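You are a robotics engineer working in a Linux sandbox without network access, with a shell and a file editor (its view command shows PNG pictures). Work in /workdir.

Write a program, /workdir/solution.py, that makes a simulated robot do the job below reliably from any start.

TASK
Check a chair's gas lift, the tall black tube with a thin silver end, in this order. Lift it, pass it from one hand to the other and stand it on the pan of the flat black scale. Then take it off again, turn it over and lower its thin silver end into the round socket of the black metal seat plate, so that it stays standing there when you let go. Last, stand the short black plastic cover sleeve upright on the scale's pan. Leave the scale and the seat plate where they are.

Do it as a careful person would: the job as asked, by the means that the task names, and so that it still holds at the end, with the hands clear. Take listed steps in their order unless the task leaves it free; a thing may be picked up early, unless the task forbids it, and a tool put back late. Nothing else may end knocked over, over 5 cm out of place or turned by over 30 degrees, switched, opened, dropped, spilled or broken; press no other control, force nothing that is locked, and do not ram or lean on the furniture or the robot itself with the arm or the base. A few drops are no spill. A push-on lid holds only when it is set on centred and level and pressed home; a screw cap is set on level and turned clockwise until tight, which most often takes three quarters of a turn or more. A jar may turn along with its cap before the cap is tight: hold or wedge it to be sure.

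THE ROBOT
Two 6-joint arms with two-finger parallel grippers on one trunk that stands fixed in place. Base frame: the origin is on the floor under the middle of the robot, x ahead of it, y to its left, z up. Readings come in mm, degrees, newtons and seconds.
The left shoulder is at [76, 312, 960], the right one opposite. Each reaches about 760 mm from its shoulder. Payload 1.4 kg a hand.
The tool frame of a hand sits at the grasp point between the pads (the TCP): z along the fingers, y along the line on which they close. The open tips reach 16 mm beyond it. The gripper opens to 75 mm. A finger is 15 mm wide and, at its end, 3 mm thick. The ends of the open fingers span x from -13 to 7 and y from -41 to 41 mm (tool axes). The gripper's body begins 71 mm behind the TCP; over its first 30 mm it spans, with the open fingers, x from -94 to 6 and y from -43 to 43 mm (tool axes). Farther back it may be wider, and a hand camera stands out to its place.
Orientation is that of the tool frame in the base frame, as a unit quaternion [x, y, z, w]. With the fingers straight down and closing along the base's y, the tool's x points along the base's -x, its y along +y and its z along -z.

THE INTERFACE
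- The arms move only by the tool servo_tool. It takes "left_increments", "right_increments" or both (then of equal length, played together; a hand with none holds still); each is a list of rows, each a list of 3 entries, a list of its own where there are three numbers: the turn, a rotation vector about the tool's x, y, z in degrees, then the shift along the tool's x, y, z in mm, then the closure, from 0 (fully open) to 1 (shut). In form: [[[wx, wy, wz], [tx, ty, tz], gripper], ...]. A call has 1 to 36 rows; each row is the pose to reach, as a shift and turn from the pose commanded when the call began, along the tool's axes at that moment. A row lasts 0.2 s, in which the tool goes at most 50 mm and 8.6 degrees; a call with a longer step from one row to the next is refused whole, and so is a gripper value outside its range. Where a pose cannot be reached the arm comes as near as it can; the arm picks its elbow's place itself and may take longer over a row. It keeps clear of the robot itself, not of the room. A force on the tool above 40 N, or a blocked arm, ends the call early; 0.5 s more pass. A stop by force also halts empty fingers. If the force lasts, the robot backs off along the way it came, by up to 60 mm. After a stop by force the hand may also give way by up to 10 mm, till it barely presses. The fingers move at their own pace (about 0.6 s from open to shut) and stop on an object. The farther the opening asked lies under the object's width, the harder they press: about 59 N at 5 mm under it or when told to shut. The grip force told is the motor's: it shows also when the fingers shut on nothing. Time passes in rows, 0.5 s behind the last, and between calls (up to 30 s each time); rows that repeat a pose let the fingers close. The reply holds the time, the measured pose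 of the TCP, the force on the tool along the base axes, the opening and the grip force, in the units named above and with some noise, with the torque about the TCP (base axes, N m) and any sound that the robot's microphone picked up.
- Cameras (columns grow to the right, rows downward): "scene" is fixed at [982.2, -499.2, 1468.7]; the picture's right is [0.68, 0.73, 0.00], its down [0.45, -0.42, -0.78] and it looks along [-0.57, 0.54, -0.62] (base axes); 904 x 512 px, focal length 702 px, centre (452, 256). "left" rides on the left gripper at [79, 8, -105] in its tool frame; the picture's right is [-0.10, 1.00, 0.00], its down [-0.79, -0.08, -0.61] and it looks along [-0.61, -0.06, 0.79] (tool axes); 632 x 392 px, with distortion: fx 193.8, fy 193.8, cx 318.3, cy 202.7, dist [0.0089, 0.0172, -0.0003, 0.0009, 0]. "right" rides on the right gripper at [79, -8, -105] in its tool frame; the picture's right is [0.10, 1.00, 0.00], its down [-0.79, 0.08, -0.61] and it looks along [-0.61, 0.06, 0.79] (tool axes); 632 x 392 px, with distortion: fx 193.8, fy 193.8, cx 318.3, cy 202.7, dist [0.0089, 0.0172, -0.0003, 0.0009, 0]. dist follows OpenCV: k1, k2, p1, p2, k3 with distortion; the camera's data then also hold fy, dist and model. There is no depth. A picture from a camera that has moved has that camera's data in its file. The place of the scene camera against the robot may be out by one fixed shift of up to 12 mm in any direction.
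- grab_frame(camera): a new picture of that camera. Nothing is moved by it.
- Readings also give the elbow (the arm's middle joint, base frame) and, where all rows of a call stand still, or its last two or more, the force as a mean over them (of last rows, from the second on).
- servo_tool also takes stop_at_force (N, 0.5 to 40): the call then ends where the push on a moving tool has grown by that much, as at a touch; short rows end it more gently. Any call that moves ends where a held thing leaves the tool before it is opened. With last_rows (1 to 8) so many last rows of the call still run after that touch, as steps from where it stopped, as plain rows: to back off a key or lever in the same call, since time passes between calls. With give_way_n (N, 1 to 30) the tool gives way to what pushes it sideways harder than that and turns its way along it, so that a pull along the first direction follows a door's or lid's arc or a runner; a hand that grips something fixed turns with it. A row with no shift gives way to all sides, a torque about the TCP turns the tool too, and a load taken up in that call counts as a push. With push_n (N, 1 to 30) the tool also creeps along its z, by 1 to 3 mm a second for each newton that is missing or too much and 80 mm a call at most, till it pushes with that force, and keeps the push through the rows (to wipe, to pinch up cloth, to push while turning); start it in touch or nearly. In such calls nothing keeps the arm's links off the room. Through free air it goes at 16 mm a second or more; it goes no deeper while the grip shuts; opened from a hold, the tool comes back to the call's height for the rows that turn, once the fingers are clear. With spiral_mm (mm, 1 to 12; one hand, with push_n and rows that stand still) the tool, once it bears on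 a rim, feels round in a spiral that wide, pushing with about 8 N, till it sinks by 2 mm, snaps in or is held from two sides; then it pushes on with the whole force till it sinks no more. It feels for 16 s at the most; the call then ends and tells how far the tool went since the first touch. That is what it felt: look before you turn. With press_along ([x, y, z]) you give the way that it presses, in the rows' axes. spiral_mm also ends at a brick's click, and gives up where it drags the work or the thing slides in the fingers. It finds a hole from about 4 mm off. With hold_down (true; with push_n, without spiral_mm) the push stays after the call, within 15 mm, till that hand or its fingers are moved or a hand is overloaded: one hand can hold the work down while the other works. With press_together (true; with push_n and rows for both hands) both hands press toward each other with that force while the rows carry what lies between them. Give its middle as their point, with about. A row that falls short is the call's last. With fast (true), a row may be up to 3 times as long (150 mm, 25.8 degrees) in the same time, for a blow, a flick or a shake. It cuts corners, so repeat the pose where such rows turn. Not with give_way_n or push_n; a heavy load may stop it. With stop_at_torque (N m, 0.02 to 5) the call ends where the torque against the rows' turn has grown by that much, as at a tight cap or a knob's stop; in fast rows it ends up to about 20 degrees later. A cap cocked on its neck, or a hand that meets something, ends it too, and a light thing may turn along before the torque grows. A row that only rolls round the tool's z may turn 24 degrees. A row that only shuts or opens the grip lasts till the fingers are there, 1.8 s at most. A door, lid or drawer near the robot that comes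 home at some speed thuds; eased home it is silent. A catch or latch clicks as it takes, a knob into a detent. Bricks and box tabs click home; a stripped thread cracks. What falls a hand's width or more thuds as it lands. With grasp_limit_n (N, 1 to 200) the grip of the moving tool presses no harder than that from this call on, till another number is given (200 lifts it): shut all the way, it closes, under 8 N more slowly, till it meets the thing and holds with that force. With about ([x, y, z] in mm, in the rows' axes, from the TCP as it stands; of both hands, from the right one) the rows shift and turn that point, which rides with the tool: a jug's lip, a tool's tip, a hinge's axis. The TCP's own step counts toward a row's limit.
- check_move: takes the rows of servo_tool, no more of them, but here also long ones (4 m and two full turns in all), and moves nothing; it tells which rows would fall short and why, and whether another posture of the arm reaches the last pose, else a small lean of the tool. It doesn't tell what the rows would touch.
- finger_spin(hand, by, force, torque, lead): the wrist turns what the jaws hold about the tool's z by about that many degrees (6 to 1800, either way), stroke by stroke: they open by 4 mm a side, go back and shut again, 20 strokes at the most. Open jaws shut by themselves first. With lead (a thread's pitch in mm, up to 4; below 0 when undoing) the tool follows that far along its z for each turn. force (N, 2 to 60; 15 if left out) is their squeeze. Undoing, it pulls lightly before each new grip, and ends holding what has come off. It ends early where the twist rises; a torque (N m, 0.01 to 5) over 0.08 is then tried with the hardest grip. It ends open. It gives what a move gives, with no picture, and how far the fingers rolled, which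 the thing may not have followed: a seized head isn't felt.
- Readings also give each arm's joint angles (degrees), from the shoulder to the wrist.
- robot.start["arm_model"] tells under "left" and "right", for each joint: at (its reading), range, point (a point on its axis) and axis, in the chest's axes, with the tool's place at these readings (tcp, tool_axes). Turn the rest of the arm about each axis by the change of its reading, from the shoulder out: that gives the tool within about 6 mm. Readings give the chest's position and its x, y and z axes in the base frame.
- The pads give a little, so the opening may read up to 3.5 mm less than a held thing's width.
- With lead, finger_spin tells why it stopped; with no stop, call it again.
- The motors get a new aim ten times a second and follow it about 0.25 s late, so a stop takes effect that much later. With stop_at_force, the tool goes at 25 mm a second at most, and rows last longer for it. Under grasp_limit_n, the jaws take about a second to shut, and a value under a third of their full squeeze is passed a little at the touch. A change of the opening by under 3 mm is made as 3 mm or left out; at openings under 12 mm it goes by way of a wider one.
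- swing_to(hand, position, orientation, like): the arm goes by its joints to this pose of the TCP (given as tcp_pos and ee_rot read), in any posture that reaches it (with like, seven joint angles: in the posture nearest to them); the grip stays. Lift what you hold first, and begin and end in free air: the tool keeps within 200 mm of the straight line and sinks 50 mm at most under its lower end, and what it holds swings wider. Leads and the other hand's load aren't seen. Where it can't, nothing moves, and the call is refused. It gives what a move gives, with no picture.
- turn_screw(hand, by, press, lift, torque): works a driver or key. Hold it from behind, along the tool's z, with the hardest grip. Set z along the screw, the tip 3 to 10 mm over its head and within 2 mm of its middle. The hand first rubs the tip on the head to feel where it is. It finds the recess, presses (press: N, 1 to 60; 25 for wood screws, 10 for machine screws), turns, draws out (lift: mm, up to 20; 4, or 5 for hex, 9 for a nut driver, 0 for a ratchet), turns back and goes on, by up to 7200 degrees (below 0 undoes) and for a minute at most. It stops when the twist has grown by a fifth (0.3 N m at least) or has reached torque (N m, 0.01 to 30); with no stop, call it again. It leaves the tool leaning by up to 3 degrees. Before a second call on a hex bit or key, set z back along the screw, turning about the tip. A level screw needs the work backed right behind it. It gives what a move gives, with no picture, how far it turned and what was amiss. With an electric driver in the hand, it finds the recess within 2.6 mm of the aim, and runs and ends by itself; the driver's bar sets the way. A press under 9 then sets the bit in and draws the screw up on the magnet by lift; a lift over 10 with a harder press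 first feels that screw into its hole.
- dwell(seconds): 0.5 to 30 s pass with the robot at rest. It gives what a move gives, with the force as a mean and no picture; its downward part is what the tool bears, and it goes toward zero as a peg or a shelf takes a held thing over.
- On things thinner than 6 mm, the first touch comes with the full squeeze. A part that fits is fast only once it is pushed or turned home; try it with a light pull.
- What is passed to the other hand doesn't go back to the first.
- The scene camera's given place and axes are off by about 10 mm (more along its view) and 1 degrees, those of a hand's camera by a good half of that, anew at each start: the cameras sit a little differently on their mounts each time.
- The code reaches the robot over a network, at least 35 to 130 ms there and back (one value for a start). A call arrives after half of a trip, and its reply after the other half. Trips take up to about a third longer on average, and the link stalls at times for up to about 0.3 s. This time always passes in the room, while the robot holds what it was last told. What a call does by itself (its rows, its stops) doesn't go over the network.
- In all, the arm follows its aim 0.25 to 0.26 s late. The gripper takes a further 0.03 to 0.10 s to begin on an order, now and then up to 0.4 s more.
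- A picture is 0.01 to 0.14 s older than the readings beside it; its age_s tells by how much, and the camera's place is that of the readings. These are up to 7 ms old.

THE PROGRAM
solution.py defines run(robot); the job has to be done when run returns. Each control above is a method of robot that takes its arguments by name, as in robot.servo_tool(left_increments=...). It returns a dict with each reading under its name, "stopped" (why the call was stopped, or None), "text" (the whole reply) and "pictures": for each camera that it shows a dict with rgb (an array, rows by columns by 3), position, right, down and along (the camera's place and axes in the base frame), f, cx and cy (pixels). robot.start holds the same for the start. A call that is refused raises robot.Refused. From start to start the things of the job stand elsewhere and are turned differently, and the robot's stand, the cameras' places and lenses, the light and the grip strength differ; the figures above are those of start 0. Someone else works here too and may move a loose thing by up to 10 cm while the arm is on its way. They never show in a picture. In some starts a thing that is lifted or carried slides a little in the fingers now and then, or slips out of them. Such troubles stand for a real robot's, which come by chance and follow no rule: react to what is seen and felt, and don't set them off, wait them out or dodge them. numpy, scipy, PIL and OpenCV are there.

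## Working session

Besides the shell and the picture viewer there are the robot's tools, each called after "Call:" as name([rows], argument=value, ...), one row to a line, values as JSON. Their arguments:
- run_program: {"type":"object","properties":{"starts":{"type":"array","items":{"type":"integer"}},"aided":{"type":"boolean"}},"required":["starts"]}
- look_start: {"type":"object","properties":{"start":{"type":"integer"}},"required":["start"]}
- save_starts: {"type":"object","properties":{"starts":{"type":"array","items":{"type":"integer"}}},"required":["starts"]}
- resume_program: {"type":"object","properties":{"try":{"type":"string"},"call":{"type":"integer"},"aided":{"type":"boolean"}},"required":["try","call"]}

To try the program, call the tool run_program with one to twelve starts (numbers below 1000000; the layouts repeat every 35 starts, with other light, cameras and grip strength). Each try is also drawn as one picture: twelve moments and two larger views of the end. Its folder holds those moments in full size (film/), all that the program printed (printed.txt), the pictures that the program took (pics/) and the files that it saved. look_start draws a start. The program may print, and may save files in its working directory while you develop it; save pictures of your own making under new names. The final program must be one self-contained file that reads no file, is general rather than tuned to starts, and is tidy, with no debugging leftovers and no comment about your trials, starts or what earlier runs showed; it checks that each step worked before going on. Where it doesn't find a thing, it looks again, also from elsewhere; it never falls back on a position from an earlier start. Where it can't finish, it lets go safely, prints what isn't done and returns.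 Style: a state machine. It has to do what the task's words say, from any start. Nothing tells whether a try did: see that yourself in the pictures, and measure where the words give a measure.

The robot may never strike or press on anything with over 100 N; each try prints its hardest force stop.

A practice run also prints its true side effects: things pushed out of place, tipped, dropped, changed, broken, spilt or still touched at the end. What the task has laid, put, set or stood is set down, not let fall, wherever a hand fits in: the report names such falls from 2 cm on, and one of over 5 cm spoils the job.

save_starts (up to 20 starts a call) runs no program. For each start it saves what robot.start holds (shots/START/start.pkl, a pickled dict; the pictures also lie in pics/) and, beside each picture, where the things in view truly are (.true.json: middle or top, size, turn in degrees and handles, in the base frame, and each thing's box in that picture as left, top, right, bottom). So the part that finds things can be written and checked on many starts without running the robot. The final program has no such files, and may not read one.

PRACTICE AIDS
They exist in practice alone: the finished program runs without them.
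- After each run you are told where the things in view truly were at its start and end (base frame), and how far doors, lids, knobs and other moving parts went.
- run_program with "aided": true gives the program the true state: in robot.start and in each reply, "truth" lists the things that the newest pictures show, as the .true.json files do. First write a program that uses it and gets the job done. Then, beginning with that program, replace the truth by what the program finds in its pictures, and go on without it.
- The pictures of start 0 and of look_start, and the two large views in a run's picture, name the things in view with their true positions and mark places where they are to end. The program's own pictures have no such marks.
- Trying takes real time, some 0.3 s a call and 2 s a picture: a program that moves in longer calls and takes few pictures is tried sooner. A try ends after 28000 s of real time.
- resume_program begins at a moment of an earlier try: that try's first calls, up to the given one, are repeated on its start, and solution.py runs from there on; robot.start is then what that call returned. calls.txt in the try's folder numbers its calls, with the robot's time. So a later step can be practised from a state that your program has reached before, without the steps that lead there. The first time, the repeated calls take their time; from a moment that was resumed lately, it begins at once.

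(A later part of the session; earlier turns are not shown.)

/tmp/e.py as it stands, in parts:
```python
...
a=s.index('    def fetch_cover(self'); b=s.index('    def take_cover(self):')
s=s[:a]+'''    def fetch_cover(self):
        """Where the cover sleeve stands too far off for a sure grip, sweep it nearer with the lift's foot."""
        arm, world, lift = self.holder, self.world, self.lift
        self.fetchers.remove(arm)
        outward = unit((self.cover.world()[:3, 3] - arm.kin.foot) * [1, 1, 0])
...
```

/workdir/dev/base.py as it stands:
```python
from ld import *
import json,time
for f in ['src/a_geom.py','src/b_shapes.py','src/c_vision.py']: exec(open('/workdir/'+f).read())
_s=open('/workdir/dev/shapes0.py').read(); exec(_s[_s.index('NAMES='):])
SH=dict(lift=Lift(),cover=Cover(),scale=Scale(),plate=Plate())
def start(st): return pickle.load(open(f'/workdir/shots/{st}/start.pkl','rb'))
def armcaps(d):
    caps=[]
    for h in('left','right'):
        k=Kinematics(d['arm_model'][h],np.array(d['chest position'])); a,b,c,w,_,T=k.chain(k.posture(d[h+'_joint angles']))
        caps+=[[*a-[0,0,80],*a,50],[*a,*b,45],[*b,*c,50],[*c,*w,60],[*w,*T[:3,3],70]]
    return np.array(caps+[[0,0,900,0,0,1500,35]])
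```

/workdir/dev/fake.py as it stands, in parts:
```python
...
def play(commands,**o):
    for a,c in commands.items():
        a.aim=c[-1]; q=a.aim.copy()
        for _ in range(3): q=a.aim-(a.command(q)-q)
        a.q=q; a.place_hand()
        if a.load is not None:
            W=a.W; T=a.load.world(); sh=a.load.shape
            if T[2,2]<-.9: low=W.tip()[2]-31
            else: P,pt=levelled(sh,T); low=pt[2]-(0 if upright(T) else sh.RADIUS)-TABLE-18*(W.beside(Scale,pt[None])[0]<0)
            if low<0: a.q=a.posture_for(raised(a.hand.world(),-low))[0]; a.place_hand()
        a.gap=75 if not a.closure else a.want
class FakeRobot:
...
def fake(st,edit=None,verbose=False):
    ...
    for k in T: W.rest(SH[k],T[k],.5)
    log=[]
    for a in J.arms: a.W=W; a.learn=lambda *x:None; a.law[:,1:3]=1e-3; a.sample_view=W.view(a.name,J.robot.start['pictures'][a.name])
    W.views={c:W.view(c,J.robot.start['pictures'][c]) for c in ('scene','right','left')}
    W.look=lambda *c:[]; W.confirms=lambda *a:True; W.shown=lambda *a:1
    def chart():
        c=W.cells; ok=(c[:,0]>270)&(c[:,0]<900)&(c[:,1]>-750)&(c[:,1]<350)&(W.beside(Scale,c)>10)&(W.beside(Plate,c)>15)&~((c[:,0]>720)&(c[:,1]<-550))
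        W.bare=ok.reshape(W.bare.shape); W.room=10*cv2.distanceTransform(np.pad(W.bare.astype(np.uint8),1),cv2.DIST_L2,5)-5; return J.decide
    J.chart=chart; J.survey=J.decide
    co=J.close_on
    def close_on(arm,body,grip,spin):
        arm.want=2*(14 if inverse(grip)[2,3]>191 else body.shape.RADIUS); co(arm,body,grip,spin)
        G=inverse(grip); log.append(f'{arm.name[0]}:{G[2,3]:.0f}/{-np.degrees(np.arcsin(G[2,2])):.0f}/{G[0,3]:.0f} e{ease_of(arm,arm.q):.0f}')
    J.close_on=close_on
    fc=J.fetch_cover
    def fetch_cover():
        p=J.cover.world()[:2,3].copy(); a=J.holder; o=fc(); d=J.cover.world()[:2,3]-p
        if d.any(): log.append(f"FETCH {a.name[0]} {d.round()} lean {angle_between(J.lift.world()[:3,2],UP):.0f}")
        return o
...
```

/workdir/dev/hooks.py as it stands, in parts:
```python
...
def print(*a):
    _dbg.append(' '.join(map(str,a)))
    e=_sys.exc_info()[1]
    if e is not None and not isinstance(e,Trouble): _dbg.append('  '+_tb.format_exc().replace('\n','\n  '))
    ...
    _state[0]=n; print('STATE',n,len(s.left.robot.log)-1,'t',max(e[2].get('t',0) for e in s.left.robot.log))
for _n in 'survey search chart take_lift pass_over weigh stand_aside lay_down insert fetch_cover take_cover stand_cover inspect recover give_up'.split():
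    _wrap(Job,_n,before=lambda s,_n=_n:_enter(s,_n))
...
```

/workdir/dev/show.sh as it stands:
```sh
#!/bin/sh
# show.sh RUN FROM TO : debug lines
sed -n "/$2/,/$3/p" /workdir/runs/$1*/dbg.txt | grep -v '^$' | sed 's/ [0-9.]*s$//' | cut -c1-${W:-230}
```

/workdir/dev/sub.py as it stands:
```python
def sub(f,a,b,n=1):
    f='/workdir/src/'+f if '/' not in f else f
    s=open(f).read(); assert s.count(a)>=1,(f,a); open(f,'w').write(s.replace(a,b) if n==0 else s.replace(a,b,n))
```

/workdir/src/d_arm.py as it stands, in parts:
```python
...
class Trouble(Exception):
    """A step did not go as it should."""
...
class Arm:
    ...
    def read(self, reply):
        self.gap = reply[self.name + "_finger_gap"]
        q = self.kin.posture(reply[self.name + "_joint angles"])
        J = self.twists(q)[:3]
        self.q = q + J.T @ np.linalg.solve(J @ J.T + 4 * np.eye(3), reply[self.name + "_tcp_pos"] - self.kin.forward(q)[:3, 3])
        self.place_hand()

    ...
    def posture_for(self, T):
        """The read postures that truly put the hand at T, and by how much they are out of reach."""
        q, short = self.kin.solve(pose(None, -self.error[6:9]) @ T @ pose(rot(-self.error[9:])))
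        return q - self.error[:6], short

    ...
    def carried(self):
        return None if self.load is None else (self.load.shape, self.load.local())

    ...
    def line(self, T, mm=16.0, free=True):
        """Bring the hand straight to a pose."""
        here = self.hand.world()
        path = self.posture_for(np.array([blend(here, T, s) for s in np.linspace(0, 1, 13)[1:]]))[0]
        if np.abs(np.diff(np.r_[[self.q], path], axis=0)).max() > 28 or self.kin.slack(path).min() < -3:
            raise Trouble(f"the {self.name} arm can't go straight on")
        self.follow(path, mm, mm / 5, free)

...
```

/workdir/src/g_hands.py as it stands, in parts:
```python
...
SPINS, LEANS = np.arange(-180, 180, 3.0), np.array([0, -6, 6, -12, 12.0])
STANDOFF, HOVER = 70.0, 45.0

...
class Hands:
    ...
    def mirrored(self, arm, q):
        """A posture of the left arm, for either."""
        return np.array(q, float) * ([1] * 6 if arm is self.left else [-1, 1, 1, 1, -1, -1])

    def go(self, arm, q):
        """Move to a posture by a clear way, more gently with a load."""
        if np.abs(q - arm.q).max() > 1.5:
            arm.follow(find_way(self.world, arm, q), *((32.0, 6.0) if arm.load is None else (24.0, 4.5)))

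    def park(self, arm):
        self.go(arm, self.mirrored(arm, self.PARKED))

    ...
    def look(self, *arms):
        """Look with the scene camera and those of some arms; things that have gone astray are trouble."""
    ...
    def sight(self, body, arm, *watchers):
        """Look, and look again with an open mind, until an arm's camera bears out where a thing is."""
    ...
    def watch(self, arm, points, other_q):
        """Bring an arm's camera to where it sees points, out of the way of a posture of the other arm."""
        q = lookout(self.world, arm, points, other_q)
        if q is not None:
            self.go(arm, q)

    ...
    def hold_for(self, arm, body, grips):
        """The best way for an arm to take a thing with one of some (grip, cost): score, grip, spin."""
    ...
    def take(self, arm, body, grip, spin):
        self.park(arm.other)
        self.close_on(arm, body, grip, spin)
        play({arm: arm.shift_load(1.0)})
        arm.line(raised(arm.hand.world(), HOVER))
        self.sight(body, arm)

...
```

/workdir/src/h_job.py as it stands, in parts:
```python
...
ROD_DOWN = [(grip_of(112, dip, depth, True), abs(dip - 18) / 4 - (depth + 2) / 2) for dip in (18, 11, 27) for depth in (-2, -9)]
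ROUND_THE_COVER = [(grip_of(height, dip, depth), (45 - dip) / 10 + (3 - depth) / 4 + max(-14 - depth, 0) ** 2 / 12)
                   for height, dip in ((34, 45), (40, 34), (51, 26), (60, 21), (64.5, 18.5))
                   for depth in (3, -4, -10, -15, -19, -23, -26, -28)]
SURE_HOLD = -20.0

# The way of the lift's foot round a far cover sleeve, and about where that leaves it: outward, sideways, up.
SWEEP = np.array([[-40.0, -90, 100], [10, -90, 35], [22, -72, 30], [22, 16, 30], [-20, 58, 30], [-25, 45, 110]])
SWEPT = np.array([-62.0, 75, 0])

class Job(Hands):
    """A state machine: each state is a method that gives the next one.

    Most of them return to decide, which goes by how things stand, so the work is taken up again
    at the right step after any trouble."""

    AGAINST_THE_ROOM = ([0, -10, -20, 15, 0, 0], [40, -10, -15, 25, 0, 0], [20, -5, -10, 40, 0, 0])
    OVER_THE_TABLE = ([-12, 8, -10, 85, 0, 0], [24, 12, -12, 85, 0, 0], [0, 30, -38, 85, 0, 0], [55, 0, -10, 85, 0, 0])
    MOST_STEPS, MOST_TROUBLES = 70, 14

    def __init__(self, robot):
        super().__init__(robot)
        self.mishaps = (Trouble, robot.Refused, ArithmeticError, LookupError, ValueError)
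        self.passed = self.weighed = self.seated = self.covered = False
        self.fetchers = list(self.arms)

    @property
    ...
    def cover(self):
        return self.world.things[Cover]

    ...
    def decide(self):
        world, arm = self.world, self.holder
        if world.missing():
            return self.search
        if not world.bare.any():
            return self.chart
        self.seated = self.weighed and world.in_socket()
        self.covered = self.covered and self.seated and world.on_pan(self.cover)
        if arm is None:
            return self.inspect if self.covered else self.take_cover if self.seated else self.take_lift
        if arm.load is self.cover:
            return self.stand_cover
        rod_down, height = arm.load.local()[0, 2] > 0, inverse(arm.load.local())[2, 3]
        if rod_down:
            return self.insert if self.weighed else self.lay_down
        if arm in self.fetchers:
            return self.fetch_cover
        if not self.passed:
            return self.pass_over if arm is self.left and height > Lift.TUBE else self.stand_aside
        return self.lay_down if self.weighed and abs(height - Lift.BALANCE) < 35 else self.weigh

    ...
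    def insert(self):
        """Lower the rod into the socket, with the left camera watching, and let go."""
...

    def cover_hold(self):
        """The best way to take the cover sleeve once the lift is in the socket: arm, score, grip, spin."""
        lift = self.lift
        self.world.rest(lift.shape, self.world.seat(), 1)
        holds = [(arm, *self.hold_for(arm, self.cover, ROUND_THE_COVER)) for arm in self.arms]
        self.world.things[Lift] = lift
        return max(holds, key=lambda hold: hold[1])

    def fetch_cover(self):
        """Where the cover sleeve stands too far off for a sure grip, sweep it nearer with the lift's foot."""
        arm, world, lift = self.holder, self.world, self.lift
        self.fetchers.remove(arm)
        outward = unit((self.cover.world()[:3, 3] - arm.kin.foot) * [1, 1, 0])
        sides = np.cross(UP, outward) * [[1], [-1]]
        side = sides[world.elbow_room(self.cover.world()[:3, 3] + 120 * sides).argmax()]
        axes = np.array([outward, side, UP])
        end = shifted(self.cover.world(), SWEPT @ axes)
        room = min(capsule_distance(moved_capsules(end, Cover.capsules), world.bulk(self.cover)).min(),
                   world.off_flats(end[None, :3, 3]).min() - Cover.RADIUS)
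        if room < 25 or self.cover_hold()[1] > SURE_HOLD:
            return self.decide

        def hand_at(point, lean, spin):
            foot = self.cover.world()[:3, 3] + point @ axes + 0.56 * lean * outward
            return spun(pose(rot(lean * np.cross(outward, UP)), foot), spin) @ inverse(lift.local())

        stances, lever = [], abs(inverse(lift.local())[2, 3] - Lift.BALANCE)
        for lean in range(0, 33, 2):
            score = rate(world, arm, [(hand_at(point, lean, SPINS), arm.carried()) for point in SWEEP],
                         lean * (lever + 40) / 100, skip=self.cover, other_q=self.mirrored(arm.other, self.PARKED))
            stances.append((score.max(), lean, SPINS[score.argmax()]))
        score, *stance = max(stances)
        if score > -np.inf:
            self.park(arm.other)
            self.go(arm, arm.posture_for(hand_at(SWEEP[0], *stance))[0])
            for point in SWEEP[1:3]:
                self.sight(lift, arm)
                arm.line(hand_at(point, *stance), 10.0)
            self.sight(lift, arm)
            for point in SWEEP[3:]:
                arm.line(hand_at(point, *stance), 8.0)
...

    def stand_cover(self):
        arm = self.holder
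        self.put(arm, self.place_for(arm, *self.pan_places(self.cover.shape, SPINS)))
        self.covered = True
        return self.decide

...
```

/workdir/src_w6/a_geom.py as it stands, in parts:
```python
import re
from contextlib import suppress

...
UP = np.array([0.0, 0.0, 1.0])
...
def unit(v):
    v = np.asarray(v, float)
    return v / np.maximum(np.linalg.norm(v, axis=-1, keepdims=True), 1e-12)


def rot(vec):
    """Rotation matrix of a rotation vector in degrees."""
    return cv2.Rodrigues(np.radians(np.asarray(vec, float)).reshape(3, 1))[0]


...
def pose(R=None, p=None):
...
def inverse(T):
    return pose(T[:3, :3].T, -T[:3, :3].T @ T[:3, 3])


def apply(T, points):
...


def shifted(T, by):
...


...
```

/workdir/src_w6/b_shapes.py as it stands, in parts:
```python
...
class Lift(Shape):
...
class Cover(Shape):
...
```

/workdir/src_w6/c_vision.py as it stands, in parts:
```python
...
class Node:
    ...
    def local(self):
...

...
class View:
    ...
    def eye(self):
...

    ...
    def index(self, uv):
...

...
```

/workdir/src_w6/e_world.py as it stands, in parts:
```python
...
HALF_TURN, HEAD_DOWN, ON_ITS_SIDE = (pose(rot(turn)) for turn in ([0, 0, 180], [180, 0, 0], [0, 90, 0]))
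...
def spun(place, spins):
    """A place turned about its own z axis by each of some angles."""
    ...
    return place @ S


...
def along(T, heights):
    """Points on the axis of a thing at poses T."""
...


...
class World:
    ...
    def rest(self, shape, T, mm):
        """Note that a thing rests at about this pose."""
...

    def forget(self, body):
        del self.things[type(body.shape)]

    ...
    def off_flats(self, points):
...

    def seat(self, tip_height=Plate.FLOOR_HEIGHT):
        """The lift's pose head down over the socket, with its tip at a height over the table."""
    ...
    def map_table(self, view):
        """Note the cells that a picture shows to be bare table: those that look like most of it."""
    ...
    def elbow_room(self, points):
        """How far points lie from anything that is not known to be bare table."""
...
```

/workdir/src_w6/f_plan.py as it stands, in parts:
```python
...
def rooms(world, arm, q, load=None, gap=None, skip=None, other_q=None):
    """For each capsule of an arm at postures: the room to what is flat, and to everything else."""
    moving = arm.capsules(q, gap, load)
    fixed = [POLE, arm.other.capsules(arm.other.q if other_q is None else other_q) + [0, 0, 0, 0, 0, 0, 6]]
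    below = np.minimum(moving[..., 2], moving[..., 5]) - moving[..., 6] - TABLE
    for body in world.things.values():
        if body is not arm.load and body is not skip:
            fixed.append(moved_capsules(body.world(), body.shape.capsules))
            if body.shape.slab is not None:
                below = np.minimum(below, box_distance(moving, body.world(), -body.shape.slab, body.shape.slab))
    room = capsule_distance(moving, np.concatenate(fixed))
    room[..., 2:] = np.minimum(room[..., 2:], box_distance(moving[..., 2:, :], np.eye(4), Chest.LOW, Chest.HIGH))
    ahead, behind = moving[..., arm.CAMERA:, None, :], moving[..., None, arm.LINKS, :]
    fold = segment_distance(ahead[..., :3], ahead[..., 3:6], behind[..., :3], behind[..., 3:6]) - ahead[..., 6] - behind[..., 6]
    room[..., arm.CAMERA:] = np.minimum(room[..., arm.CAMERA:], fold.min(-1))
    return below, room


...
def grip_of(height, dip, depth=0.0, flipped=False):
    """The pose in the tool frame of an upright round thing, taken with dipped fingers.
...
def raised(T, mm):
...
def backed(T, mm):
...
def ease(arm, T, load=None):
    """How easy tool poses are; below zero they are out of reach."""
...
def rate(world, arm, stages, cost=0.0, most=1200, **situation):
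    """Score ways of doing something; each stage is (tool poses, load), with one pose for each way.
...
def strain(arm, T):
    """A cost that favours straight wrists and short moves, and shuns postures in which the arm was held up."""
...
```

Call:
run_program(starts=[70,44,89,46], aided=true)

```text
start 70: the program ran to its end; ended at 210 s after 125 calls; force stops 0; side effects: none; picture: runs/022_start70/film.png
truly, at the start (base frame, mm): gas lift middle [431.0, 230.0, 860.0], turned -27.0 degrees; parts scale pan top [472.0, 40.0, 733.0], turned -90.0 degrees; gas lift socket top [401.0, -255.0, 746.0], turned -82.0 degrees; gas lift cover middle [800.0, 103.0, 746.0], turned 116.0 degrees; parts scale tare button middle [368.0, -15.0, 734.0], slid to -0.0 (shut 0.0, open 2.0); tilt tension knob middle [497.0, -241.0, 764.0], turned to 0.0 degrees (shut 0.0, open 720.0); seat plate middle [446.0, -248.0, 746.0], turned -82.0 degrees; parts scale middle [454.0, 40.0, 724.0], turned -90.0 degrees; height lever middle [427.0, -434.0, 746.0], turned to -0.0 degrees (shut 0.0, open 6.0)
truly, at the end (base frame, mm): gas lift middle [811.0, 234.0, 800.0], turned 4.0 degrees; parts scale pan top [472.0, 40.0, 733.0], turned -90.0 degrees; gas lift socket top [401.0, -255.0, 746.0], turned -82.0 degrees; gas lift cover middle [819.0, 79.0, 746.0], turned 123.0 degrees; height lever middle [427.0, -434.0, 746.0], turned to -0.0 degrees (shut 0.0, open 6.0)
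truly, parts that move: parts scale tare button slides from 0 (shut) to 2 (open) mm: -0 at the start, -0 to -0 on the way, -0 at the end; tilt tension knob turns from 0 (shut) to 720 (open) degrees: 0 at the start, 0 to 0 on the way, 0 at the end; height lever turns from 0 (shut) to 6 (open) degrees: -0 at the start, -0 to -0 on the way, -0 at the end; inner sleeve of the cover slides from 0 (shut) to 46 (open) mm: -0 at the start, -0 to -0 on the way, -0 at the end; middle sleeve of the cover slides from 0 (shut) to 46 (open) mm: -0 at the start, -0 to -0 on the way, -0 at the end
eet
Trouble in pass_over: the hands find no place to meet
Trouble in pass_over: the hands find no place to meet
Trouble in pass_over: the hands find no place to meet
Trouble in pass_over: the hands find no place to meet
Trouble in pass_over: the hands find no place to meet
Trouble in pass_over: the hands find no place to meet
Trouble in pass_over: the hands find no place to meet
Trouble in pass_over: the hands find no place to meet
Trouble in pass_over: the hands find no place to meet
Not done: passing the gas lift from hand to hand; standing it on the scale; standing it in the socket; standin

start 44: the program ran to its end; ended at 386 s after 202 calls; force stops 0; side effects: none; picture: runs/022_start44/film.png
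truly, at the start (base frame, mm): gas lift middle [522.0, 141.0, 860.0], turned 66.0 degrees; parts scale pan top [542.0, -10.0, 733.0], turned -90.0 degrees; gas lift socket top [435.0, -271.0, 746.0], turned -112.0 degrees; gas lift cover middle [759.0, -15.0, 746.0], turned 162.0 degrees; parts scale tare button middle [438.0, -65.0, 734.0], slid to -0.0 (shut 0.0, open 2.0); seat plate middle [477.0, -288.0, 746.0], turned -112.0 degrees; tilt tension knob middle [525.0, -308.0, 764.0], turned to 0.0 degrees (shut 0.0, open 720.0); parts scale middle [524.0, -10.0, 724.0], turned -90.0 degrees; height lever middle [367.0, -439.0, 746.0], turned to -0.0 degrees (shut 0.0, open 6.0)
truly, at the end (base frame, mm): gas lift middle [435.0, -271.0, 889.0], turned -45.0 degrees; parts scale pan top [542.0, -10.0, 733.0], turned -90.0 degrees; gas lift socket top [435.0, -271.0, 746.0], turned -112.0 degrees; gas lift cover middle [551.0, -7.0, 764.0], turned -169.0 degrees; height lever middle [367.0, -439.0, 746.0], turned to -0.0 degrees (shut 0.0, open 6.0)
truly, parts that move: parts scale tare button slides from 0 (shut) to 2 (open) mm: -0 at the start, -0 to -0 on the way, -0 at the end; tilt tension knob turns from 0 (shut) to 720 (open) degrees: 0 at the start, 0 to 0 on the way, 0 at the end; height lever turns from 0 (shut) to 6 (open) degrees: -0 at the start, -0 to -0 on the way, -0 at the end; inner sleeve of the cover slides from 0 (shut) to 46 (open) mm: -0 at the start, -0 to -0 on the way, -0 at the end; middle sleeve of the cover slides from 0 (shut) to 46 (open) mm: -0 at the start, -0 to -0 on the way, -0 at the end; driver bit turns from 0 (shut) to 360 (open) degrees: -0 at the start, -0 to -0 on the way, -0 at the end; pack release turns from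 0 (shut) to 12 (open) degrees: -0 at the start, -0 to -0 on the way, -0 at the end; driver trigger slides from 0 (shut) to 7 (open) mm: -0 at the start, -0 to -0 on the way, -0 at the end
OK

start 89: the program ran to its end; ended at 418 s after 218 calls; force stops 0; side effects: none; picture: runs/022_start89/film.png
truly, at the start (base frame, mm): gas lift middle [520.0, 117.0, 860.0], turned -113.0 degrees; parts scale pan top [508.0, -123.0, 733.0], turned -90.0 degrees; gas lift socket top [567.0, -411.0, 746.0], turned 10.0 degrees; gas lift cover middle [799.0, -155.0, 746.0], turned -25.0 degrees; parts scale tare button middle [404.0, -178.0, 734.0], slid to -0.0 (shut 0.0, open 2.0); parts scale middle [490.0, -123.0, 724.0], turned -90.0 degrees; tilt tension knob middle [549.0, -316.0, 764.0], turned to 0.0 degrees (shut 0.0, open 720.0); seat plate middle [559.0, -367.0, 746.0], turned 10.0 degrees
truly, at the end (base frame, mm): gas lift middle [567.0, -411.0, 891.0], turned 179.0 degrees; parts scale pan top [508.0, -123.0, 733.0], turned -90.0 degrees; gas lift socket top [567.0, -411.0, 746.0], turned 11.0 degrees; gas lift cover middle [860.0, -186.0, 746.0], turned -25.0 degrees
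truly, parts that move: parts scale tare button slides from 0 (shut) to 2 (open) mm: -0 at the start, -0 to -0 on the way, -0 at the end; tilt tension knob turns from 0 (shut) to 720 (open) degrees: 0 at the start, 0 to 0 on the way, 0 at the end; inner sleeve of the cover slides from 0 (shut) to 46 (open) mm: -0 at the start, -0 to -0 on the way, -0 at the end; middle sleeve of the cover slides from 0 (shut) to 46 (open) mm: -0 at the start, -0 to -0 on the way, -0 at the end; height lever turns from 0 (shut) to 6 (open) degrees: -0 at the start, -0 to -0 on the way, -0 at the end; top drawer slides from 0 (shut) to 380 (open) mm: 0 at the start, 0 to 0 on the way, 0 at the end; driver bit turns from 0 (shut) to 360 (open) degrees: -0 at the start, -0 to -0 on the way, -0 at the end; pack release turns from 0 (shut) to 12 (open) degrees: -0 at the start, -0 to -0 on the way, -0 at the end
in take_cover: no hand reaches the cover sleeve
Trouble in take_cover: no hand reaches the cover sleeve
Trouble in take_cover: no hand reaches the cover sleeve
Trouble in take_cover: no hand reaches the cover sleeve
Trouble in take_cover: no hand reaches the cover sleeve
Trouble in take_cover: no hand reaches the cover sleeve
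Trouble in take_cover: no hand reaches the cover sleeve
Trouble in take_cover: no hand reaches the cover sleeve
Trouble in take_cover: no hand reaches the cover sleeve
Trouble in take_cover: no hand reaches the cover sleeve
Not done: standing the cover sleeve on the scale

start 46: the program ran to its end; ended at 228 s after 134 calls; force stops 0; side effects: none; picture: runs/022_start46/film.png
truly, at the start (base frame, mm): gas lift middle [411.0, 218.0, 860.0], turned -108.0 degrees; parts scale pan top [493.0, 40.0, 733.0], turned -90.0 degrees; gas lift socket top [415.0, -256.0, 746.0], turned -16.0 degrees; gas lift cover middle [730.0, -67.0, 746.0], turned 85.0 degrees; tilt tension knob middle [443.0, -163.0, 764.0], turned to 0.0 degrees (shut 0.0, open 720.0); seat plate middle [428.0, -213.0, 746.0], turned -16.0 degrees; parts scale tare button middle [389.0, -15.0, 734.0], slid to -0.0 (shut 0.0, open 2.0); parts scale middle [475.0, 40.0, 724.0], turned -90.0 degrees; height lever middle [589.0, -307.0, 746.0], turned to -0.0 degrees (shut 0.0, open 6.0)
truly, at the end (base frame, mm): gas lift middle [452.0, 387.0, 740.0], turned -36.0 degrees; parts scale pan top [493.0, 40.0, 733.0], turned -90.0 degrees; gas lift socket top [415.0, -256.0, 746.0], turned -16.0 degrees; gas lift cover middle [745.0, -101.0, 746.0], turned 95.0 degrees
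truly, parts that move: tilt tension knob turns from 0 (shut) to 720 (open) degrees: 0 at the start, 0 to 0 on the way, 0 at the end; parts scale tare button slides from 0 (shut) to 2 (open) mm: -0 at the start, -0 to -0 on the way, -0 at the end; height lever turns from 0 (shut) to 6 (open) degrees: -0 at the start, -0 to -0 on the way, -0 at the end; inner sleeve of the cover slides from 0 (shut) to 46 (open) mm: -0 at the start, -0 to -0 on the way, -0 at the end; middle sleeve of the cover slides from 0 (shut) to 46 (open) mm: -0 at the start, -0 to -0 on the way, -0 at the end; swivel seat turns from 0 (shut) to 360 (open) degrees: 0 at the start, 0 to 0 on the way, 0 at the end
eet
Trouble in pass_over: the hands find no place to meet
Trouble in pass_over: the hands find no place to meet
Trouble in pass_over: the hands find no place to meet
Trouble in pass_over: the hands find no place to meet
Trouble in pass_over: the hands find no place to meet
Trouble in pass_over: the hands find no place to meet
Trouble in pass_over: the hands find no place to meet
Trouble in pass_over: the hands find no place to meet
Trouble in pass_over: the hands find no place to meet
Not done: passing the gas lift from hand to hand; standing it on the scale; standing it in the socket; standin
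```

```bash
cd /workdir; for s in 70 46; do W=170 sh dev/show.sh 022_start$s 'STATE fetch' 'STATE recover' | head -30; done; W=170 sh dev/show.sh 022_start44 'STATE fetch' 'STATE weigh';  W=170 sh dev/show.sh 022_start89 'STATE fetch' 'STATE weigh' | tail -32
```

```text
STATE fetch_cover 31 t 51.4
  hold left -inf None
  hold right -inf None
  32 go l 2 [-7, 39, -18, -5, 0, 1] [5.1 -1.3 18.6][-0.4 -3.2 0.1]
  reconsidered
  L34 sl se:93/- sc:93/- ga:91/81 co:97/- | [704.2 213.6 957.6] t3.3 err [-0.8 -3.4 4.6] 2 s235 dip12 dep4
  35 line l [1.0 0.0 4.4][-0.2 -0.7 -0.4]
  L37 sl se:93/- sc:94/- ga:87/81 co:96/- | [778.1 201.5 878.3] t19.6 err [-0.9 -6.5 1.3] 19 s236 dip5 dep4
  38 line l [-2.2 1.9 16.8][-0.5 -3.1 0.1]
  reconsidered
  L40 sl se:93/- sc:92/- ga:75/84 co:98/- | [739.4 188.2 865.1] t3.3 err [-1.6 -8.8 -15.9] 1 s257 dip-25 dep12
  41 line l [11.0 -3.2 -24.0][2.8 9.1 -0.1]
Trouble in fetch_cover: the left arm can't go straight on
STATE recover 41 t 83.2
STATE fetch_cover 33 t 57.5
  hold left -43.8 [-26.0 0.0 64.5] dip 18
  hold right -24.6 [-15.0 0.0 60.0] dip 21
  34 go l 2 [-20, 38, -15, -8, -4, 2] [5.2 -1.6 14.9][-1.1 -2.9 0.1]
  reconsidered
  L36 sl se:94/- sc:97/- ga:84/67 co:97/- | [673.6 68.5 950.4] t3.4 err [1.6 0.5 2.4] 3 s231 dip15 dep-1
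  37 line l [0.7 0.2 9.9][-1.1 -1.6 0.1]
  reconsidered
  L39 sl se:94/- sc:96/- ga:97/59 co:97/- | [715.1 41.0 880.5] t9.8 err [1.1 -1.0 1.5] 10 s226 dip-1 dep-1
  40 line l [5.0 0.4 -3.4][1.5 2.2 0.2]
  reconsidered
  L42 sl se:94/- sc:97/- ga:87/58 co:97/- | [719.2 24.7 869.9] t5.6 err [4.2 -0.3 8.9] 5 s217 dip-19 dep3
  43 line l [4.5 2.7 2.8][1.6 1.3 0.5]
Trouble in fetch_cover: the left arm can't go straight on
STATE recover 43 t 90.0
STATE fetch_cover 37 t 56.1
STATE pass_over 37 t 56.1
  39 go l 2 [-32, 33, -29, 33, -5, 1] [-1.5 -0.2 -0.2][-0.2 0.1 0.2]
  L41 sl se:96/97 ga:81/88 co:98/97 sc:95/- | [540.3 -10.9 941.0] t0.9 err [-0.7 0.1 -0.0] 1 s237 dip41 dep7
  42 go r 2 [32, 11, 41, -36, 0, 1] [1.1 -2.1 -1.7][-0.2 0.2 -0.3]
  L45 srl se:97/-/96 ga:77/88/88 co:98/95/97 sc:95/-/- | [540.4 -11.4 940.6] t0.9 err [-0.6 -0.4 -0.4] 1 s237 dip41 dep7
  46 line r [-1.1 1.0 -1.6][-0.0 0.1 0.1]
  L49 srl se:98/-/- ga:79/86/84 co:98/91/98 sc:96/-/- | [540.5 -11.4 940.5] t0.9 err [-0.5 -0.4 -0.5] 1 s237 dip41 dep7
  50 line r [-0.6 -1.8 -1.4][0.1 0.1 -0.2]
  L53 srl se:97/-/- ga:80/91/74 co:98/92/97 sc:95/-/- | [540.5 -11.8 940.1] t0.9 err [-0.5 0.2 -0.9] 1 s237 dip41 dep7
  54 grip r 1.0 49.7
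  56 grip l 0.0 74.5
  57 line l [1.2 0.6 3.6][-0.3 -0.4 -0.1]
  L60 srl se:96/-/87 ga:81/89/82 co:98/93/94 sc:95/-/- | [541.5 -11.8 940.2] t0.5 err [-0.5 0.2 -0.8] 0 s128 dip18 dep-3
STATE fetch_cover 60 t 99.9
  hold left -36.2 [-23.0 0.0 64.5] dip 18
  hold right -57.0 [-23.0 0.0 51.0] dip 26
  61 go l 1 [42, -15, 0, 85, 0, 0] [-1.3 -0.4 -0.5][0.1 0.4 -0.3]
  62 go r 2 [30, 52, -7, -46, -2, -1] [0.1 0.6 -1.7][0.4 0.2 0.2]
  L64 sr se:98/- ga:73/90 co:97/- sc:95/- | [660.9 41.6 953.7] t16.8 err [-0.1 1.6 2.7] 16 s128 dip19 dep-4
  65 line r [-0.6 -1.5 0.2][-0.3 0.1 0.0]
  L67 sr se:94/- ga:79/88 co:98/90 sc:95/- | [702.4 61.1 886.5] t15.2 err [-0.6 0.1 0.5] 15 s126 dip19 dep-4
  68 line r [-0.1 0.0 -1.4][-0.3 0.0 -0.1]
  L70 sr se:88/- ga:76/83 co:99/74 sc:95/- | [723.2 49.0 882.8] t15.8 err [0.2 1.0 0.8] 15 s126 dip19 dep-4
  71 line r [0.4 0.7 0.5][0.2 -0.0 0.2]
  72 line r [0.1 0.0 -0.5][-0.3 -0.0 0.1]
  73 line r [-0.3 -0.2 -1.9][0.2 0.2 0.1]
  L75 sr se:95/- ga:79/94 co:97/- sc:96/- | [724.7 -79.8 963.7] t15.2 err [-0.3 2.2 2.7] 15 s126 dip18 dep-4
STATE weigh 75 t 144.2
STATE fetch_cover 31 t 53.1
  hold left -inf None
  hold right -19.0 [-15.0 0.0 60.0] dip 21
STATE pass_over 31 t 53.1
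  33 go l 4 [-43, 31, -26, 31, -6, 2] [-1.7 -1.0 1.3][-0.4 -0.0 0.2]
  L35 sl se:94/91 sc:98/- ga:68/78 co:98/98 | [465.7 -84.8 942.7] t3.5 err [1.7 -0.8 0.7] 5 s233 dip36 dep8
  36 go r 2 [23, -12, 62, -35, 10, 1] [0.2 -0.1 -1.2][-0.1 0.3 0.0]
  L39 srl se:93/-/86 sc:98/-/- ga:71/83/75 co:98/94/98 | [465.3 -84.8 942.3] t4.1 err [1.3 -0.8 1.3] 5 s233 dip35 dep7
  40 line r [-3.1 -1.4 -0.9][-0.3 0.4 0.2]
  L43 srl se:93/-/- sc:98/-/- ga:71/73/82 co:98/94/97 | [465.4 -85.3 941.9] t4.0 err [1.4 -1.3 0.9] 5 s233 dip36 dep7
  44 line r [0.9 1.3 0.8][0.2 -0.3 0.0]
  L47 srl se:93/-/- sc:98/-/- ga:73/68/75 co:98/90/98 | [465.1 -85.8 941.8] t4.1 err [1.1 -0.8 0.8] 4 s233 dip35 dep7
  48 grip r 1.0 49.1
  50 grip l 0.0 75.0
  51 line l [0.4 0.1 2.3][0.2 -0.5 -0.1]
  L54 srl se:93/-/- sc:98/-/- ga:61/73/89 co:98/91/98 | [465.0 -86.0 940.0] t4.4 err [2.0 -1.0 0.0] 5 s130 dip17 dep1
STATE fetch_cover 54 t 96.9
  hold left -inf None
  hold right -18.0 [-15.0 0.0 60.0] dip 21
STATE weigh 54 t 96.9
```

```bash
cd /workdir; W=170 sh dev/show.sh 022_start89 'STATE take_cover' 'no hand' | head -50;  W=170 sh dev/show.sh 022_start44 'STATE take_cover' 'STATE inspect' | head -50
```

```text
STATE take_cover 147 t 286.7
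  hold left -inf None
  hold right -17.5 [-15.0 0.0 60.0] dip 21
  149 go l 1 [42, -15, 0, 85, 0, 0] [-0.9 -0.2 -0.2][0.1 -0.4 0.0]
  151 go r 5 [11, 55, -9, -29, 0, 1] [-1.4 0.9 -5.0][-0.0 0.6 -0.2]
  L153 sr se:98/- sc:98/- ga:91/- co:97/83 | [799.2 -154.7 746.0] t0.0 err [0.2 0.3 0.0] 0
  154 go r 2 [11, 61, -9, -35, 0, 1] [-0.3 -1.4 -0.4][0.1 -0.1 -0.2]
  find cover sleeve 0.74 [861.0 -185.3 715.0][0.0 0.0 1.0]
  L156 sr se:98/- sc:98/- ga:92/- co:98/87 | [860.5 -184.8 746.0] t0.0 err [0.5 1.2 0.0] 0
Trouble in take_cover: the cover sleeve has been moved
STATE recover 156 t 315.3
  158 line r [0.4 -0.8 0.9][-0.2 0.0 0.1]
  L161 slr se:97/-/98 sc:98/-/- ga:88/-/- co:97/-/92 | [568.2 -412.5 891.0] t179.9 err [1.2 -1.5 0.0] 180 tip [-0.0 -1.1 31.0]
STATE take_cover 161 t 322.3
  hold left -inf None
  hold right -inf None
Trouble in take_cover: no hand reaches the cover sleeve
STATE take_cover 165 t 327.7
  hold left -inf None
  hold right -inf None
Trouble in take_cover: no hand reaches the cover sleeve
STATE take_cover 169 t 333.2
  hold left -inf None
  hold right -inf None
Trouble in take_cover: no hand reaches the cover sleeve
STATE take_cover 173 t 338.7
  hold left -inf None
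  hold right -inf None
Trouble in take_cover: no hand reaches the cover sleeve
STATE take_cover 177 t 344.2
  hold left -inf None
  hold right -inf None
Trouble in take_cover: no hand reaches the cover sleeve
STATE take_cover 181 t 349.6
  hold left -inf None
  hold right -inf None
Trouble in take_cover: no hand reaches the cover sleeve
STATE take_cover 185 t 355.2
  hold left -inf None
  hold right -inf None
Trouble in take_cover: no hand reaches the cover sleeve
STATE take_cover 189 t 360.7
  hold left -inf None
  hold right -inf None
Trouble in take_cover: no hand reaches the cover sleeve
STATE take_cover 193 t 366.2
  hold left -inf None
  hold right -inf None
Trouble in take_cover: no hand reaches the cover sleeve
STATE take_cover 197 t 371.7
STATE take_cover 165 t 307.2
  hold left -inf None
  hold right -19.2 [-15.0 0.0 51.0] dip 26
  166 go l 1 [42, -15, 0, 85, 0, 0] [0.7 0.0 -0.0][0.1 -0.0 -0.3]
  167 go r 3 [21, 50, -4, -21, -22, 13] [-1.4 -0.0 -4.3][-0.1 0.2 0.0]
  L169 sr se:96/- ga:86/- co:97/89 sc:96/- | [742.8 -133.1 746.0] t0.0 err [-0.2 -0.1 0.0] 0
  170 go r 1 [21, 56, -3, -28, -22, 13] [-1.2 0.4 -1.7][-0.2 0.2 0.0]
  L172 sr se:88/- ga:92/- co:98/83 sc:96/95 | [742.8 -133.1 746.0] t0.0 err [-0.2 -0.1 0.0] 0
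  173 line r [-0.2 2.3 -1.0][-0.1 -0.5 -0.2]
  L175 sr se:98/- ga:96/- co:98/76 sc:95/95 | [742.8 -133.0 746.0] t0.0 err [-0.2 -0.0 0.0] 0
  176 line r [0.2 -0.7 0.4][0.1 0.1 0.3]
  L178 sr se:99/- ga:97/- co:95/83 sc:94/- | [742.7 -132.9 746.0] t0.0 err [-0.3 0.1 0.0] 0
  179 grip r 1.0 65.8
  181 line r [0.1 1.0 -1.1][-0.0 0.0 0.1]
  L183 sr se:98/- ga:98/- co:96/84 sc:95/- | [743.0 -133.7 790.6] t0.1 err [0.0 2.3 1.6] 0 s52 dip27 dep-16
STATE stand_cover 183 t 344.9
  184 go r 3 [31, 37, 28, -41, 2, 1] [0.5 1.1 2.2][0.2 -0.4 0.3]
  L186 sr se:98/- ga:88/- co:75/77 sc:96/91 | [544.1 -8.4 810.6] t1.0 err [0.1 1.6 -0.4] 1 s51 dip26 dep-18
  187 line r [0.2 -3.1 -1.2][-0.4 0.6 -0.4]
  L189 sr se:98/- ga:89/- co:66/88 sc:95/98 | [540.3 -12.8 776.8] t2.1 err [-0.7 -0.8 -0.2] 2 s51 dip24 dep-20
  190 line r [4.4 3.0 8.6][0.9 -1.3 0.0]
  L193 sr se:97/- ga:89/- co:86/78 sc:96/94 | [550.4 -7.4 763.8] t0.5 err [-0.6 -0.4 -0.2] 0 s51 dip23 dep-20
  194 grip r 0.0 75.0
  195 line r [0.9 0.2 1.9][0.2 -0.1 0.0]
  L197 sr se:97/- ga:89/- co:86/81 sc:96/98 | [551.4 -6.9 764.0] t0.0 err [0.4 0.1 0.0] 0
STATE inspect 197 t 371.8
```

```bash
cd /workdir; cat > dev/t18.py <<'E'
from fake import *
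st=0
J=Job(FakeRobot(st)); W=J.world; arm=J.right
for dip in (11,18,27,36,45):
  g=grip_of(112,dip,-2,True); print('dip',dip)
  for D in (740,780,820,850,880,910):
    outward=unit([.9,.4,0]); c=np.array([76,-312,715.])+D*outward; row=''
    for lean in range(0,49,4):
        def at(h): return spun(pose(rot(lean*np.cross(outward,UP)),c+lean/6*outward+h*UP)@pose(None,290*UP)@HEAD_DOWN,SPINS)@inverse(g)
        row+=' %4.0f'%np.min([ease(arm,at(h),(SH['lift'],g)) for h in (57,105)],axis=0).max()
    print('  ',D,row)
E
cd dev; python3 t18.py; python3 - <<'E'
import cv2
im=cv2.imread('/workdir/runs/022_start44/v175.jpg'); print(im.shape)
cv2.imwrite('/tmp/a.png',cv2.resize(im[:392,904:],None,fx=2,fy=2))
E
```

```text
dip 11
   740    -0    9   14   15   15   15   15   15   15    8    5   -1   -4
   780   -20  -10    0    9   13   15   15   15   13   11    9    6    2
   820   -39  -29  -20  -11   -3    5    9   11   11    9    7    4   -0
   850   -54  -44  -34  -26  -18  -11   -6   -2   -0    1   -0   -2   -8
   880   -69  -59  -49  -40  -33  -26  -21  -17  -15  -14  -15  -17  -21
   910   -83  -73  -64  -55  -48  -41  -36  -32  -30  -29  -29  -31  -34
dip 18
   740   -10    2   11   15   15   15   15   15   15   15   14    9    5
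   780   -29  -18   -7    4   11   15   15   15   15   15   15   14   10
   820   -49  -37  -26  -16   -7    2    9   12   14   13   11   10    7
   850   -63  -52  -41  -31  -22  -13   -6   -0    4    6    7    7    4
   880   -78  -67  -56  -46  -37  -28  -21  -15  -11   -9   -8   -8  -10
   910   -92  -81  -71  -61  -52  -43  -36  -30  -26  -24  -23  -23  -25
dip 27
   740   -25  -12   -0   10   15   15   15   15   15   15   15   15   15
   780   -44  -31  -19   -8    4   12   15   15   15   15   15   15   15
   820   -63  -51  -38  -27  -16   -6    4   11   14   15   15   15   14
   850   -77  -65  -53  -41  -31  -20  -11   -3    5    9   11   12   10
   880   -92  -79  -68  -56  -45  -35  -26  -18  -11   -6   -2   -1   -1
   910  -106  -94  -82  -71  -60  -50  -41  -33  -26  -21  -17  -16  -15
dip 36
   740   -42  -29  -15   -2    9   15   15   15   15   15   15   15   15
   780   -61  -47  -34  -21   -9    3   12   15   15   15   15   15   15
   820   -79  -66  -53  -41  -28  -17   -5    5   12   15   15   15   15
   850   -94  -81  -68  -55  -43  -31  -20  -10   -1    7   11   13   14
   880  -108  -95  -82  -69  -57  -46  -35  -25  -16   -8   -1    3    5
   910  -122 -109  -96  -84  -72  -60  -50  -40  -31  -23  -16  -12  -10
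dip 45
   740   -60  -46  -33  -19   -6    8   15   15   15   15   15   15   15
   780   -79  -65  -51  -38  -24  -11    1   11   15   15   15   15   15
   820   -98  -84  -70  -57  -43  -30  -18   -6    5   12   15   15   15
   850  -112  -98  -84  -71  -58  -45  -33  -21  -10   -0    8   13   15
   880  -126 -112  -98  -85  -72  -59  -47  -36  -25  -15   -6    1    6
   910  -140 -126 -113  -99  -86  -74  -62  -50  -40  -30  -21  -14   -9
(512, 1536, 3)
```

```bash
cd /workdir; cat > /tmp/e.py <<'E'
import sys; sys.path.insert(0,'/workdir/dev')
from sub import sub
s=open('/workdir/src/h_job.py').read()
a=s.index('    def cover_hold(self'); b=s.index('    def stand_cover(self):')
s=s[:a]+'''    def cover_hold(self):
        """The best way to take the cover sleeve once the lift is in the socket: arm, score, grip, spin."""
        with self.world.supposing(self.lift, self.world.seat()):
            holds = [(arm, *self.hold_for(arm, self.cover, ROUND_THE_COVER)) for arm in self.arms]
        return max(holds, key=lambda hold: hold[1])

    def hook_for(self, grip):
        """The lift's pose, from the cover sleeve's place, with the rod leaning into it; None if out of reach."""
        arm, spot, leans = self.right, self.cover.world()[:3, 3], np.arange(0, 37, 3)
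        outward, load = unit((spot - arm.kin.foot) * [1, 1, 0]), (self.lift.shape, grip)
        tips = [pose(rot(lean * np.cross(outward, UP)), lean / 6 * outward + (Cover.LENGTH - 20) * UP) for lean in leans]
        hooks = np.concatenate([spun(tip @ pose(None, Lift.LENGTH * UP) @ HEAD_DOWN, SPINS) for tip in tips])
        T = pose(None, spot) @ hooks @ inverse(grip)
        cost = np.repeat(leans / 2, len(SPINS)) + strain(arm, T)
        score = rate(self.world, arm, [(T, load), (raised(T, HOVER), load)], cost, skip=self.cover, other_q=self.PARKED)
        return hooks[score.argmax()] if np.isfinite(score).any() and self.fetches < self.MOST_FETCHES else None

    def nearer_spot(self, hook):
        """A spot on the bare table to which the cover sleeve can be drawn, and where it is easy to take."""
        world, start, need = self.world, self.cover.world()[:3, 3], Cover.RADIUS + 8
        world.map_table(world.views["scene"])
        spots = world.cells[np.linalg.norm(world.cells - start, axis=1) < 220]
        spots = spots[(world.elbow_room(spots) > need) & (world.off_flats((spots + start) / 2) > need)][::3]
        if len(spots) == 0:
            return None
        shifts = np.array([pose(None, spot) for spot in spots])
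        drawn = rate(world, self.right, [(shifts @ hook @ inverse(self.lift.local()), self.right.carried())],
                     np.linalg.norm(spots - start, axis=1) / 25, skip=self.cover, other_q=self.PARKED)
        T = (shifts[:, None] @ spun(np.eye(4), SPINS[::2]) @ inverse(grip_of(51, 26, -4))).reshape(-1, 4, 4)
        with world.supposing(self.lift, world.seat()):
            score = np.max([rate(world, arm, [(T, None), (backed(T, STANDOFF), None)], -np.repeat(drawn, len(SPINS) // 2), gap=75,
                                 skip=self.cover, other_q=self.mirrored(arm.other, self.PARKED)) for arm in self.arms], axis=0)
        return spots[score.reshape(len(spots), -1).max(1).argmax()] if np.isfinite(score).any() else None

    def fetch_cover(self):
        """Where the cover sleeve stands too far off for a sure grip, hook the rod into it and draw it nearer."""
        arm, world, lift = self.right, self.world, self.lift
        hook = self.hook_for(lift.local()) if self.cover_hold()[1] < SURE_HOLD else None
        end = None if hook is None else self.nearer_spot(hook)
        if end is None:
            return self.insert
        self.fetches += 1

        def goal(spot, rise=0.0):
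            return shifted(hook, spot + rise * UP) @ inverse(lift.local())

        start = self.cover.world()[:3, 3]
        self.watch(self.left, along(shifted(hook, start), np.linspace(130, 330, 5)), arm.posture_for(goal(start))[0])
        self.go(arm, arm.posture_for(goal(start, HOVER + 15))[0])
        for rise in (HOVER - 12, 0.0):
            self.sight(lift, arm, self.left)
            arm.line(goal(self.cover.world()[:3, 3], rise), 8.0, free=rise > 0)
        self.look(*self.arms)
        tip = apply(lift.world(), Lift.LENGTH * UP) - self.cover.world()[:3, 3]
        if tip[2] > Cover.LENGTH - 8 or np.linalg.norm(tip[:2]) > Cover.RADIUS:
            raise Trouble("the rod isn't in the cover sleeve")
        self.park(self.left)
        arm.line(goal(end + 10 * unit(end - start)), 8.0)
        arm.line(goal(end), 6.0)
        arm.line(goal(end, HOVER + 15), 10.0)
        self.sight(world.rest(self.cover.shape, pose(None, end), 10), arm)
        return self.decide

    def take_cover(self):
        arm, _, grip, spin = self.cover_hold()
        if grip is None:
            return self.unseat
        self.take(arm, self.cover, grip, spin)
        return self.decide

    def unseat(self):
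        """No hand reaches the cover sleeve, so take the lift out of the socket again to fetch it."""
        _, grip, spin = self.hold_for(self.right, self.lift, [way for way in ROD_DOWN if self.hook_for(way[0]) is not None])
        if grip is None:
            raise Trouble("the cover sleeve is out of reach")
        self.take(self.right, self.lift, grip, spin)
        return self.decide

'''+s[b:]
a=s.index('\n# The way of the lift'); b=s.index('\n\nclass Job')
s=s[:a]+s[b:]
open('/workdir/src/h_job.py','w').write(s)
sub('h_job.py','''        if arm in self.fetchers:
            return self.fetch_cover
''','')
sub('h_job.py','return self.insert if self.weighed else self.lay_down','return self.fetch_cover if self.weighed else self.lay_down')
sub('h_job.py','self.fetchers = list(self.arms)','self.fetches = 0')
sub('h_job.py','MOST_STEPS, MOST_TROUBLES = 70, 14','MOST_STEPS, MOST_TROUBLES, MOST_FETCHES = 80, 14, 4')
sub('g_hands.py','STANDOFF, HOVER = 70.0, 45.0','STANDOFF, HOVER = 70.0, 50.0')
sub('f_plan.py','if body is not arm.load and body is not skip:','if body not in (arm.load, skip) and (load is None or body.shape is not load[0]):')
sub('a_geom.py','from contextlib import suppress','from contextlib import contextmanager, suppress')
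sub('e_world.py','''    def forget(self, body):''','''    @contextmanager
    def supposing(self, body, T):
        """Plan as if a thing rested at another pose."""
        self.rest(body.shape, T, 1)
        try:
            yield
        finally:
            self.things[type(body.shape)] = body

    def forget(self, body):''')
sub('/workdir/dev/hooks.py','fetch_cover take_cover','fetch_cover unseat take_cover')
sub('/workdir/dev/fake.py','''FETCH {a.name[0]} {d.round()} lean''','''FETCH {d.round()} lean''')
sub('/workdir/dev/fake.py','''J.chart=chart;''','''J.chart=chart; W.map_table=lambda v:None;''')
sub('/workdir/dev/fake.py','''            if T[2,2]<-.9: low''','''            if T[2,2]<-.7: low''')
E
python3 /tmp/e.py; cd dev; grep -n "import" base.py; echo 0 2 9 11 13 19 23 6 | xargs -P 2 -n 1 python3 fake.py
```

```text
1:from ld import *
2:import json,time
2 l:235/40/6 e34 | r:128/18/-2 e42 | @458,11 e35 c0 | r:128/18/-2 e35 | @361,-670 e23 | r:112/-18/-2 e18 | FETCH [-49. -40.] lean 168 | @478,-269 e27 | r:51/26/3 e14 | @458,19 e38 c8 11s
0 l:235/40/6 e43 | r:128/18/-2 e39 | @472,40 e39 c0 | r:128/18/-2 e39 | @513,-474 e24 | r:112/-11/-2 e18 | FETCH [-70.  59.] lean 153 | TROUBLE insert the right arm finds no clear way 15s
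9 l:235/40/6 e32 | r:128/18/-2 e35 | @542,-10 e37 c0 | r:128/18/-2 e37 | @492,-494 e18 | r:112/-18/-2 e19 | FETCH [-59.  57.] lean 168 | @435,-271 e22 | l:51/26/3 e14 | @542,-10 e33 c0 10s
11 l:235/40/6 e42 | r:128/18/-2 e37 | @493,40 e38 c0 | r:128/18/-2 e38 | @361,-670 e23 | r:112/-18/-2 e18 | FETCH [-60.  -1.] lean 177 | @416,-256 e19 | r:51/26/3 e18 | @493,40 e35 c0 12s
13 l:235/40/6 e40 | r:128/18/-2 e33 | @540,40 e34 c0 | r:128/18/-2 e34 | @395,-331 e29 | r:112/-18/-2 e27 | FETCH [-58.  21.] lean 150 | @514,-145 e41 | l:51/26/3 e14 | @540,40 e36 c0 11s
19 l:235/40/6 e31 | r:128/18/-2 e37 | @508,-123 e32 c0 | r:128/18/-2 e32 | @360,-340 e29 | r:112/-18/-2 e16 | FETCH [-49.  17.] lean 168 | @567,-411 e41 | r:51/26/3 e8 | @508,-123 e33 c0 13s
23 l:235/40/6 e35 | r:128/18/-2 e40 | @508,-31 e37 c0 | r:128/18/-2 e37 | @400,-444 e20 | r:112/-18/-2 e17 | FETCH [-58.  43.] lean 168 | @596,-268 e39 | l:51/26/3 e14 | @508,-31 e35 c0 10s
6 l:235/40/6 e42 | r:128/18/-2 e37 | @493,40 e38 c0 | r:128/18/-2 e38 | @401,-444 e20 | r:112/-18/-2 e17 | @431,-276 e21 | l:60/21/-15 e6 | @493,40 e26 c0 8s
```

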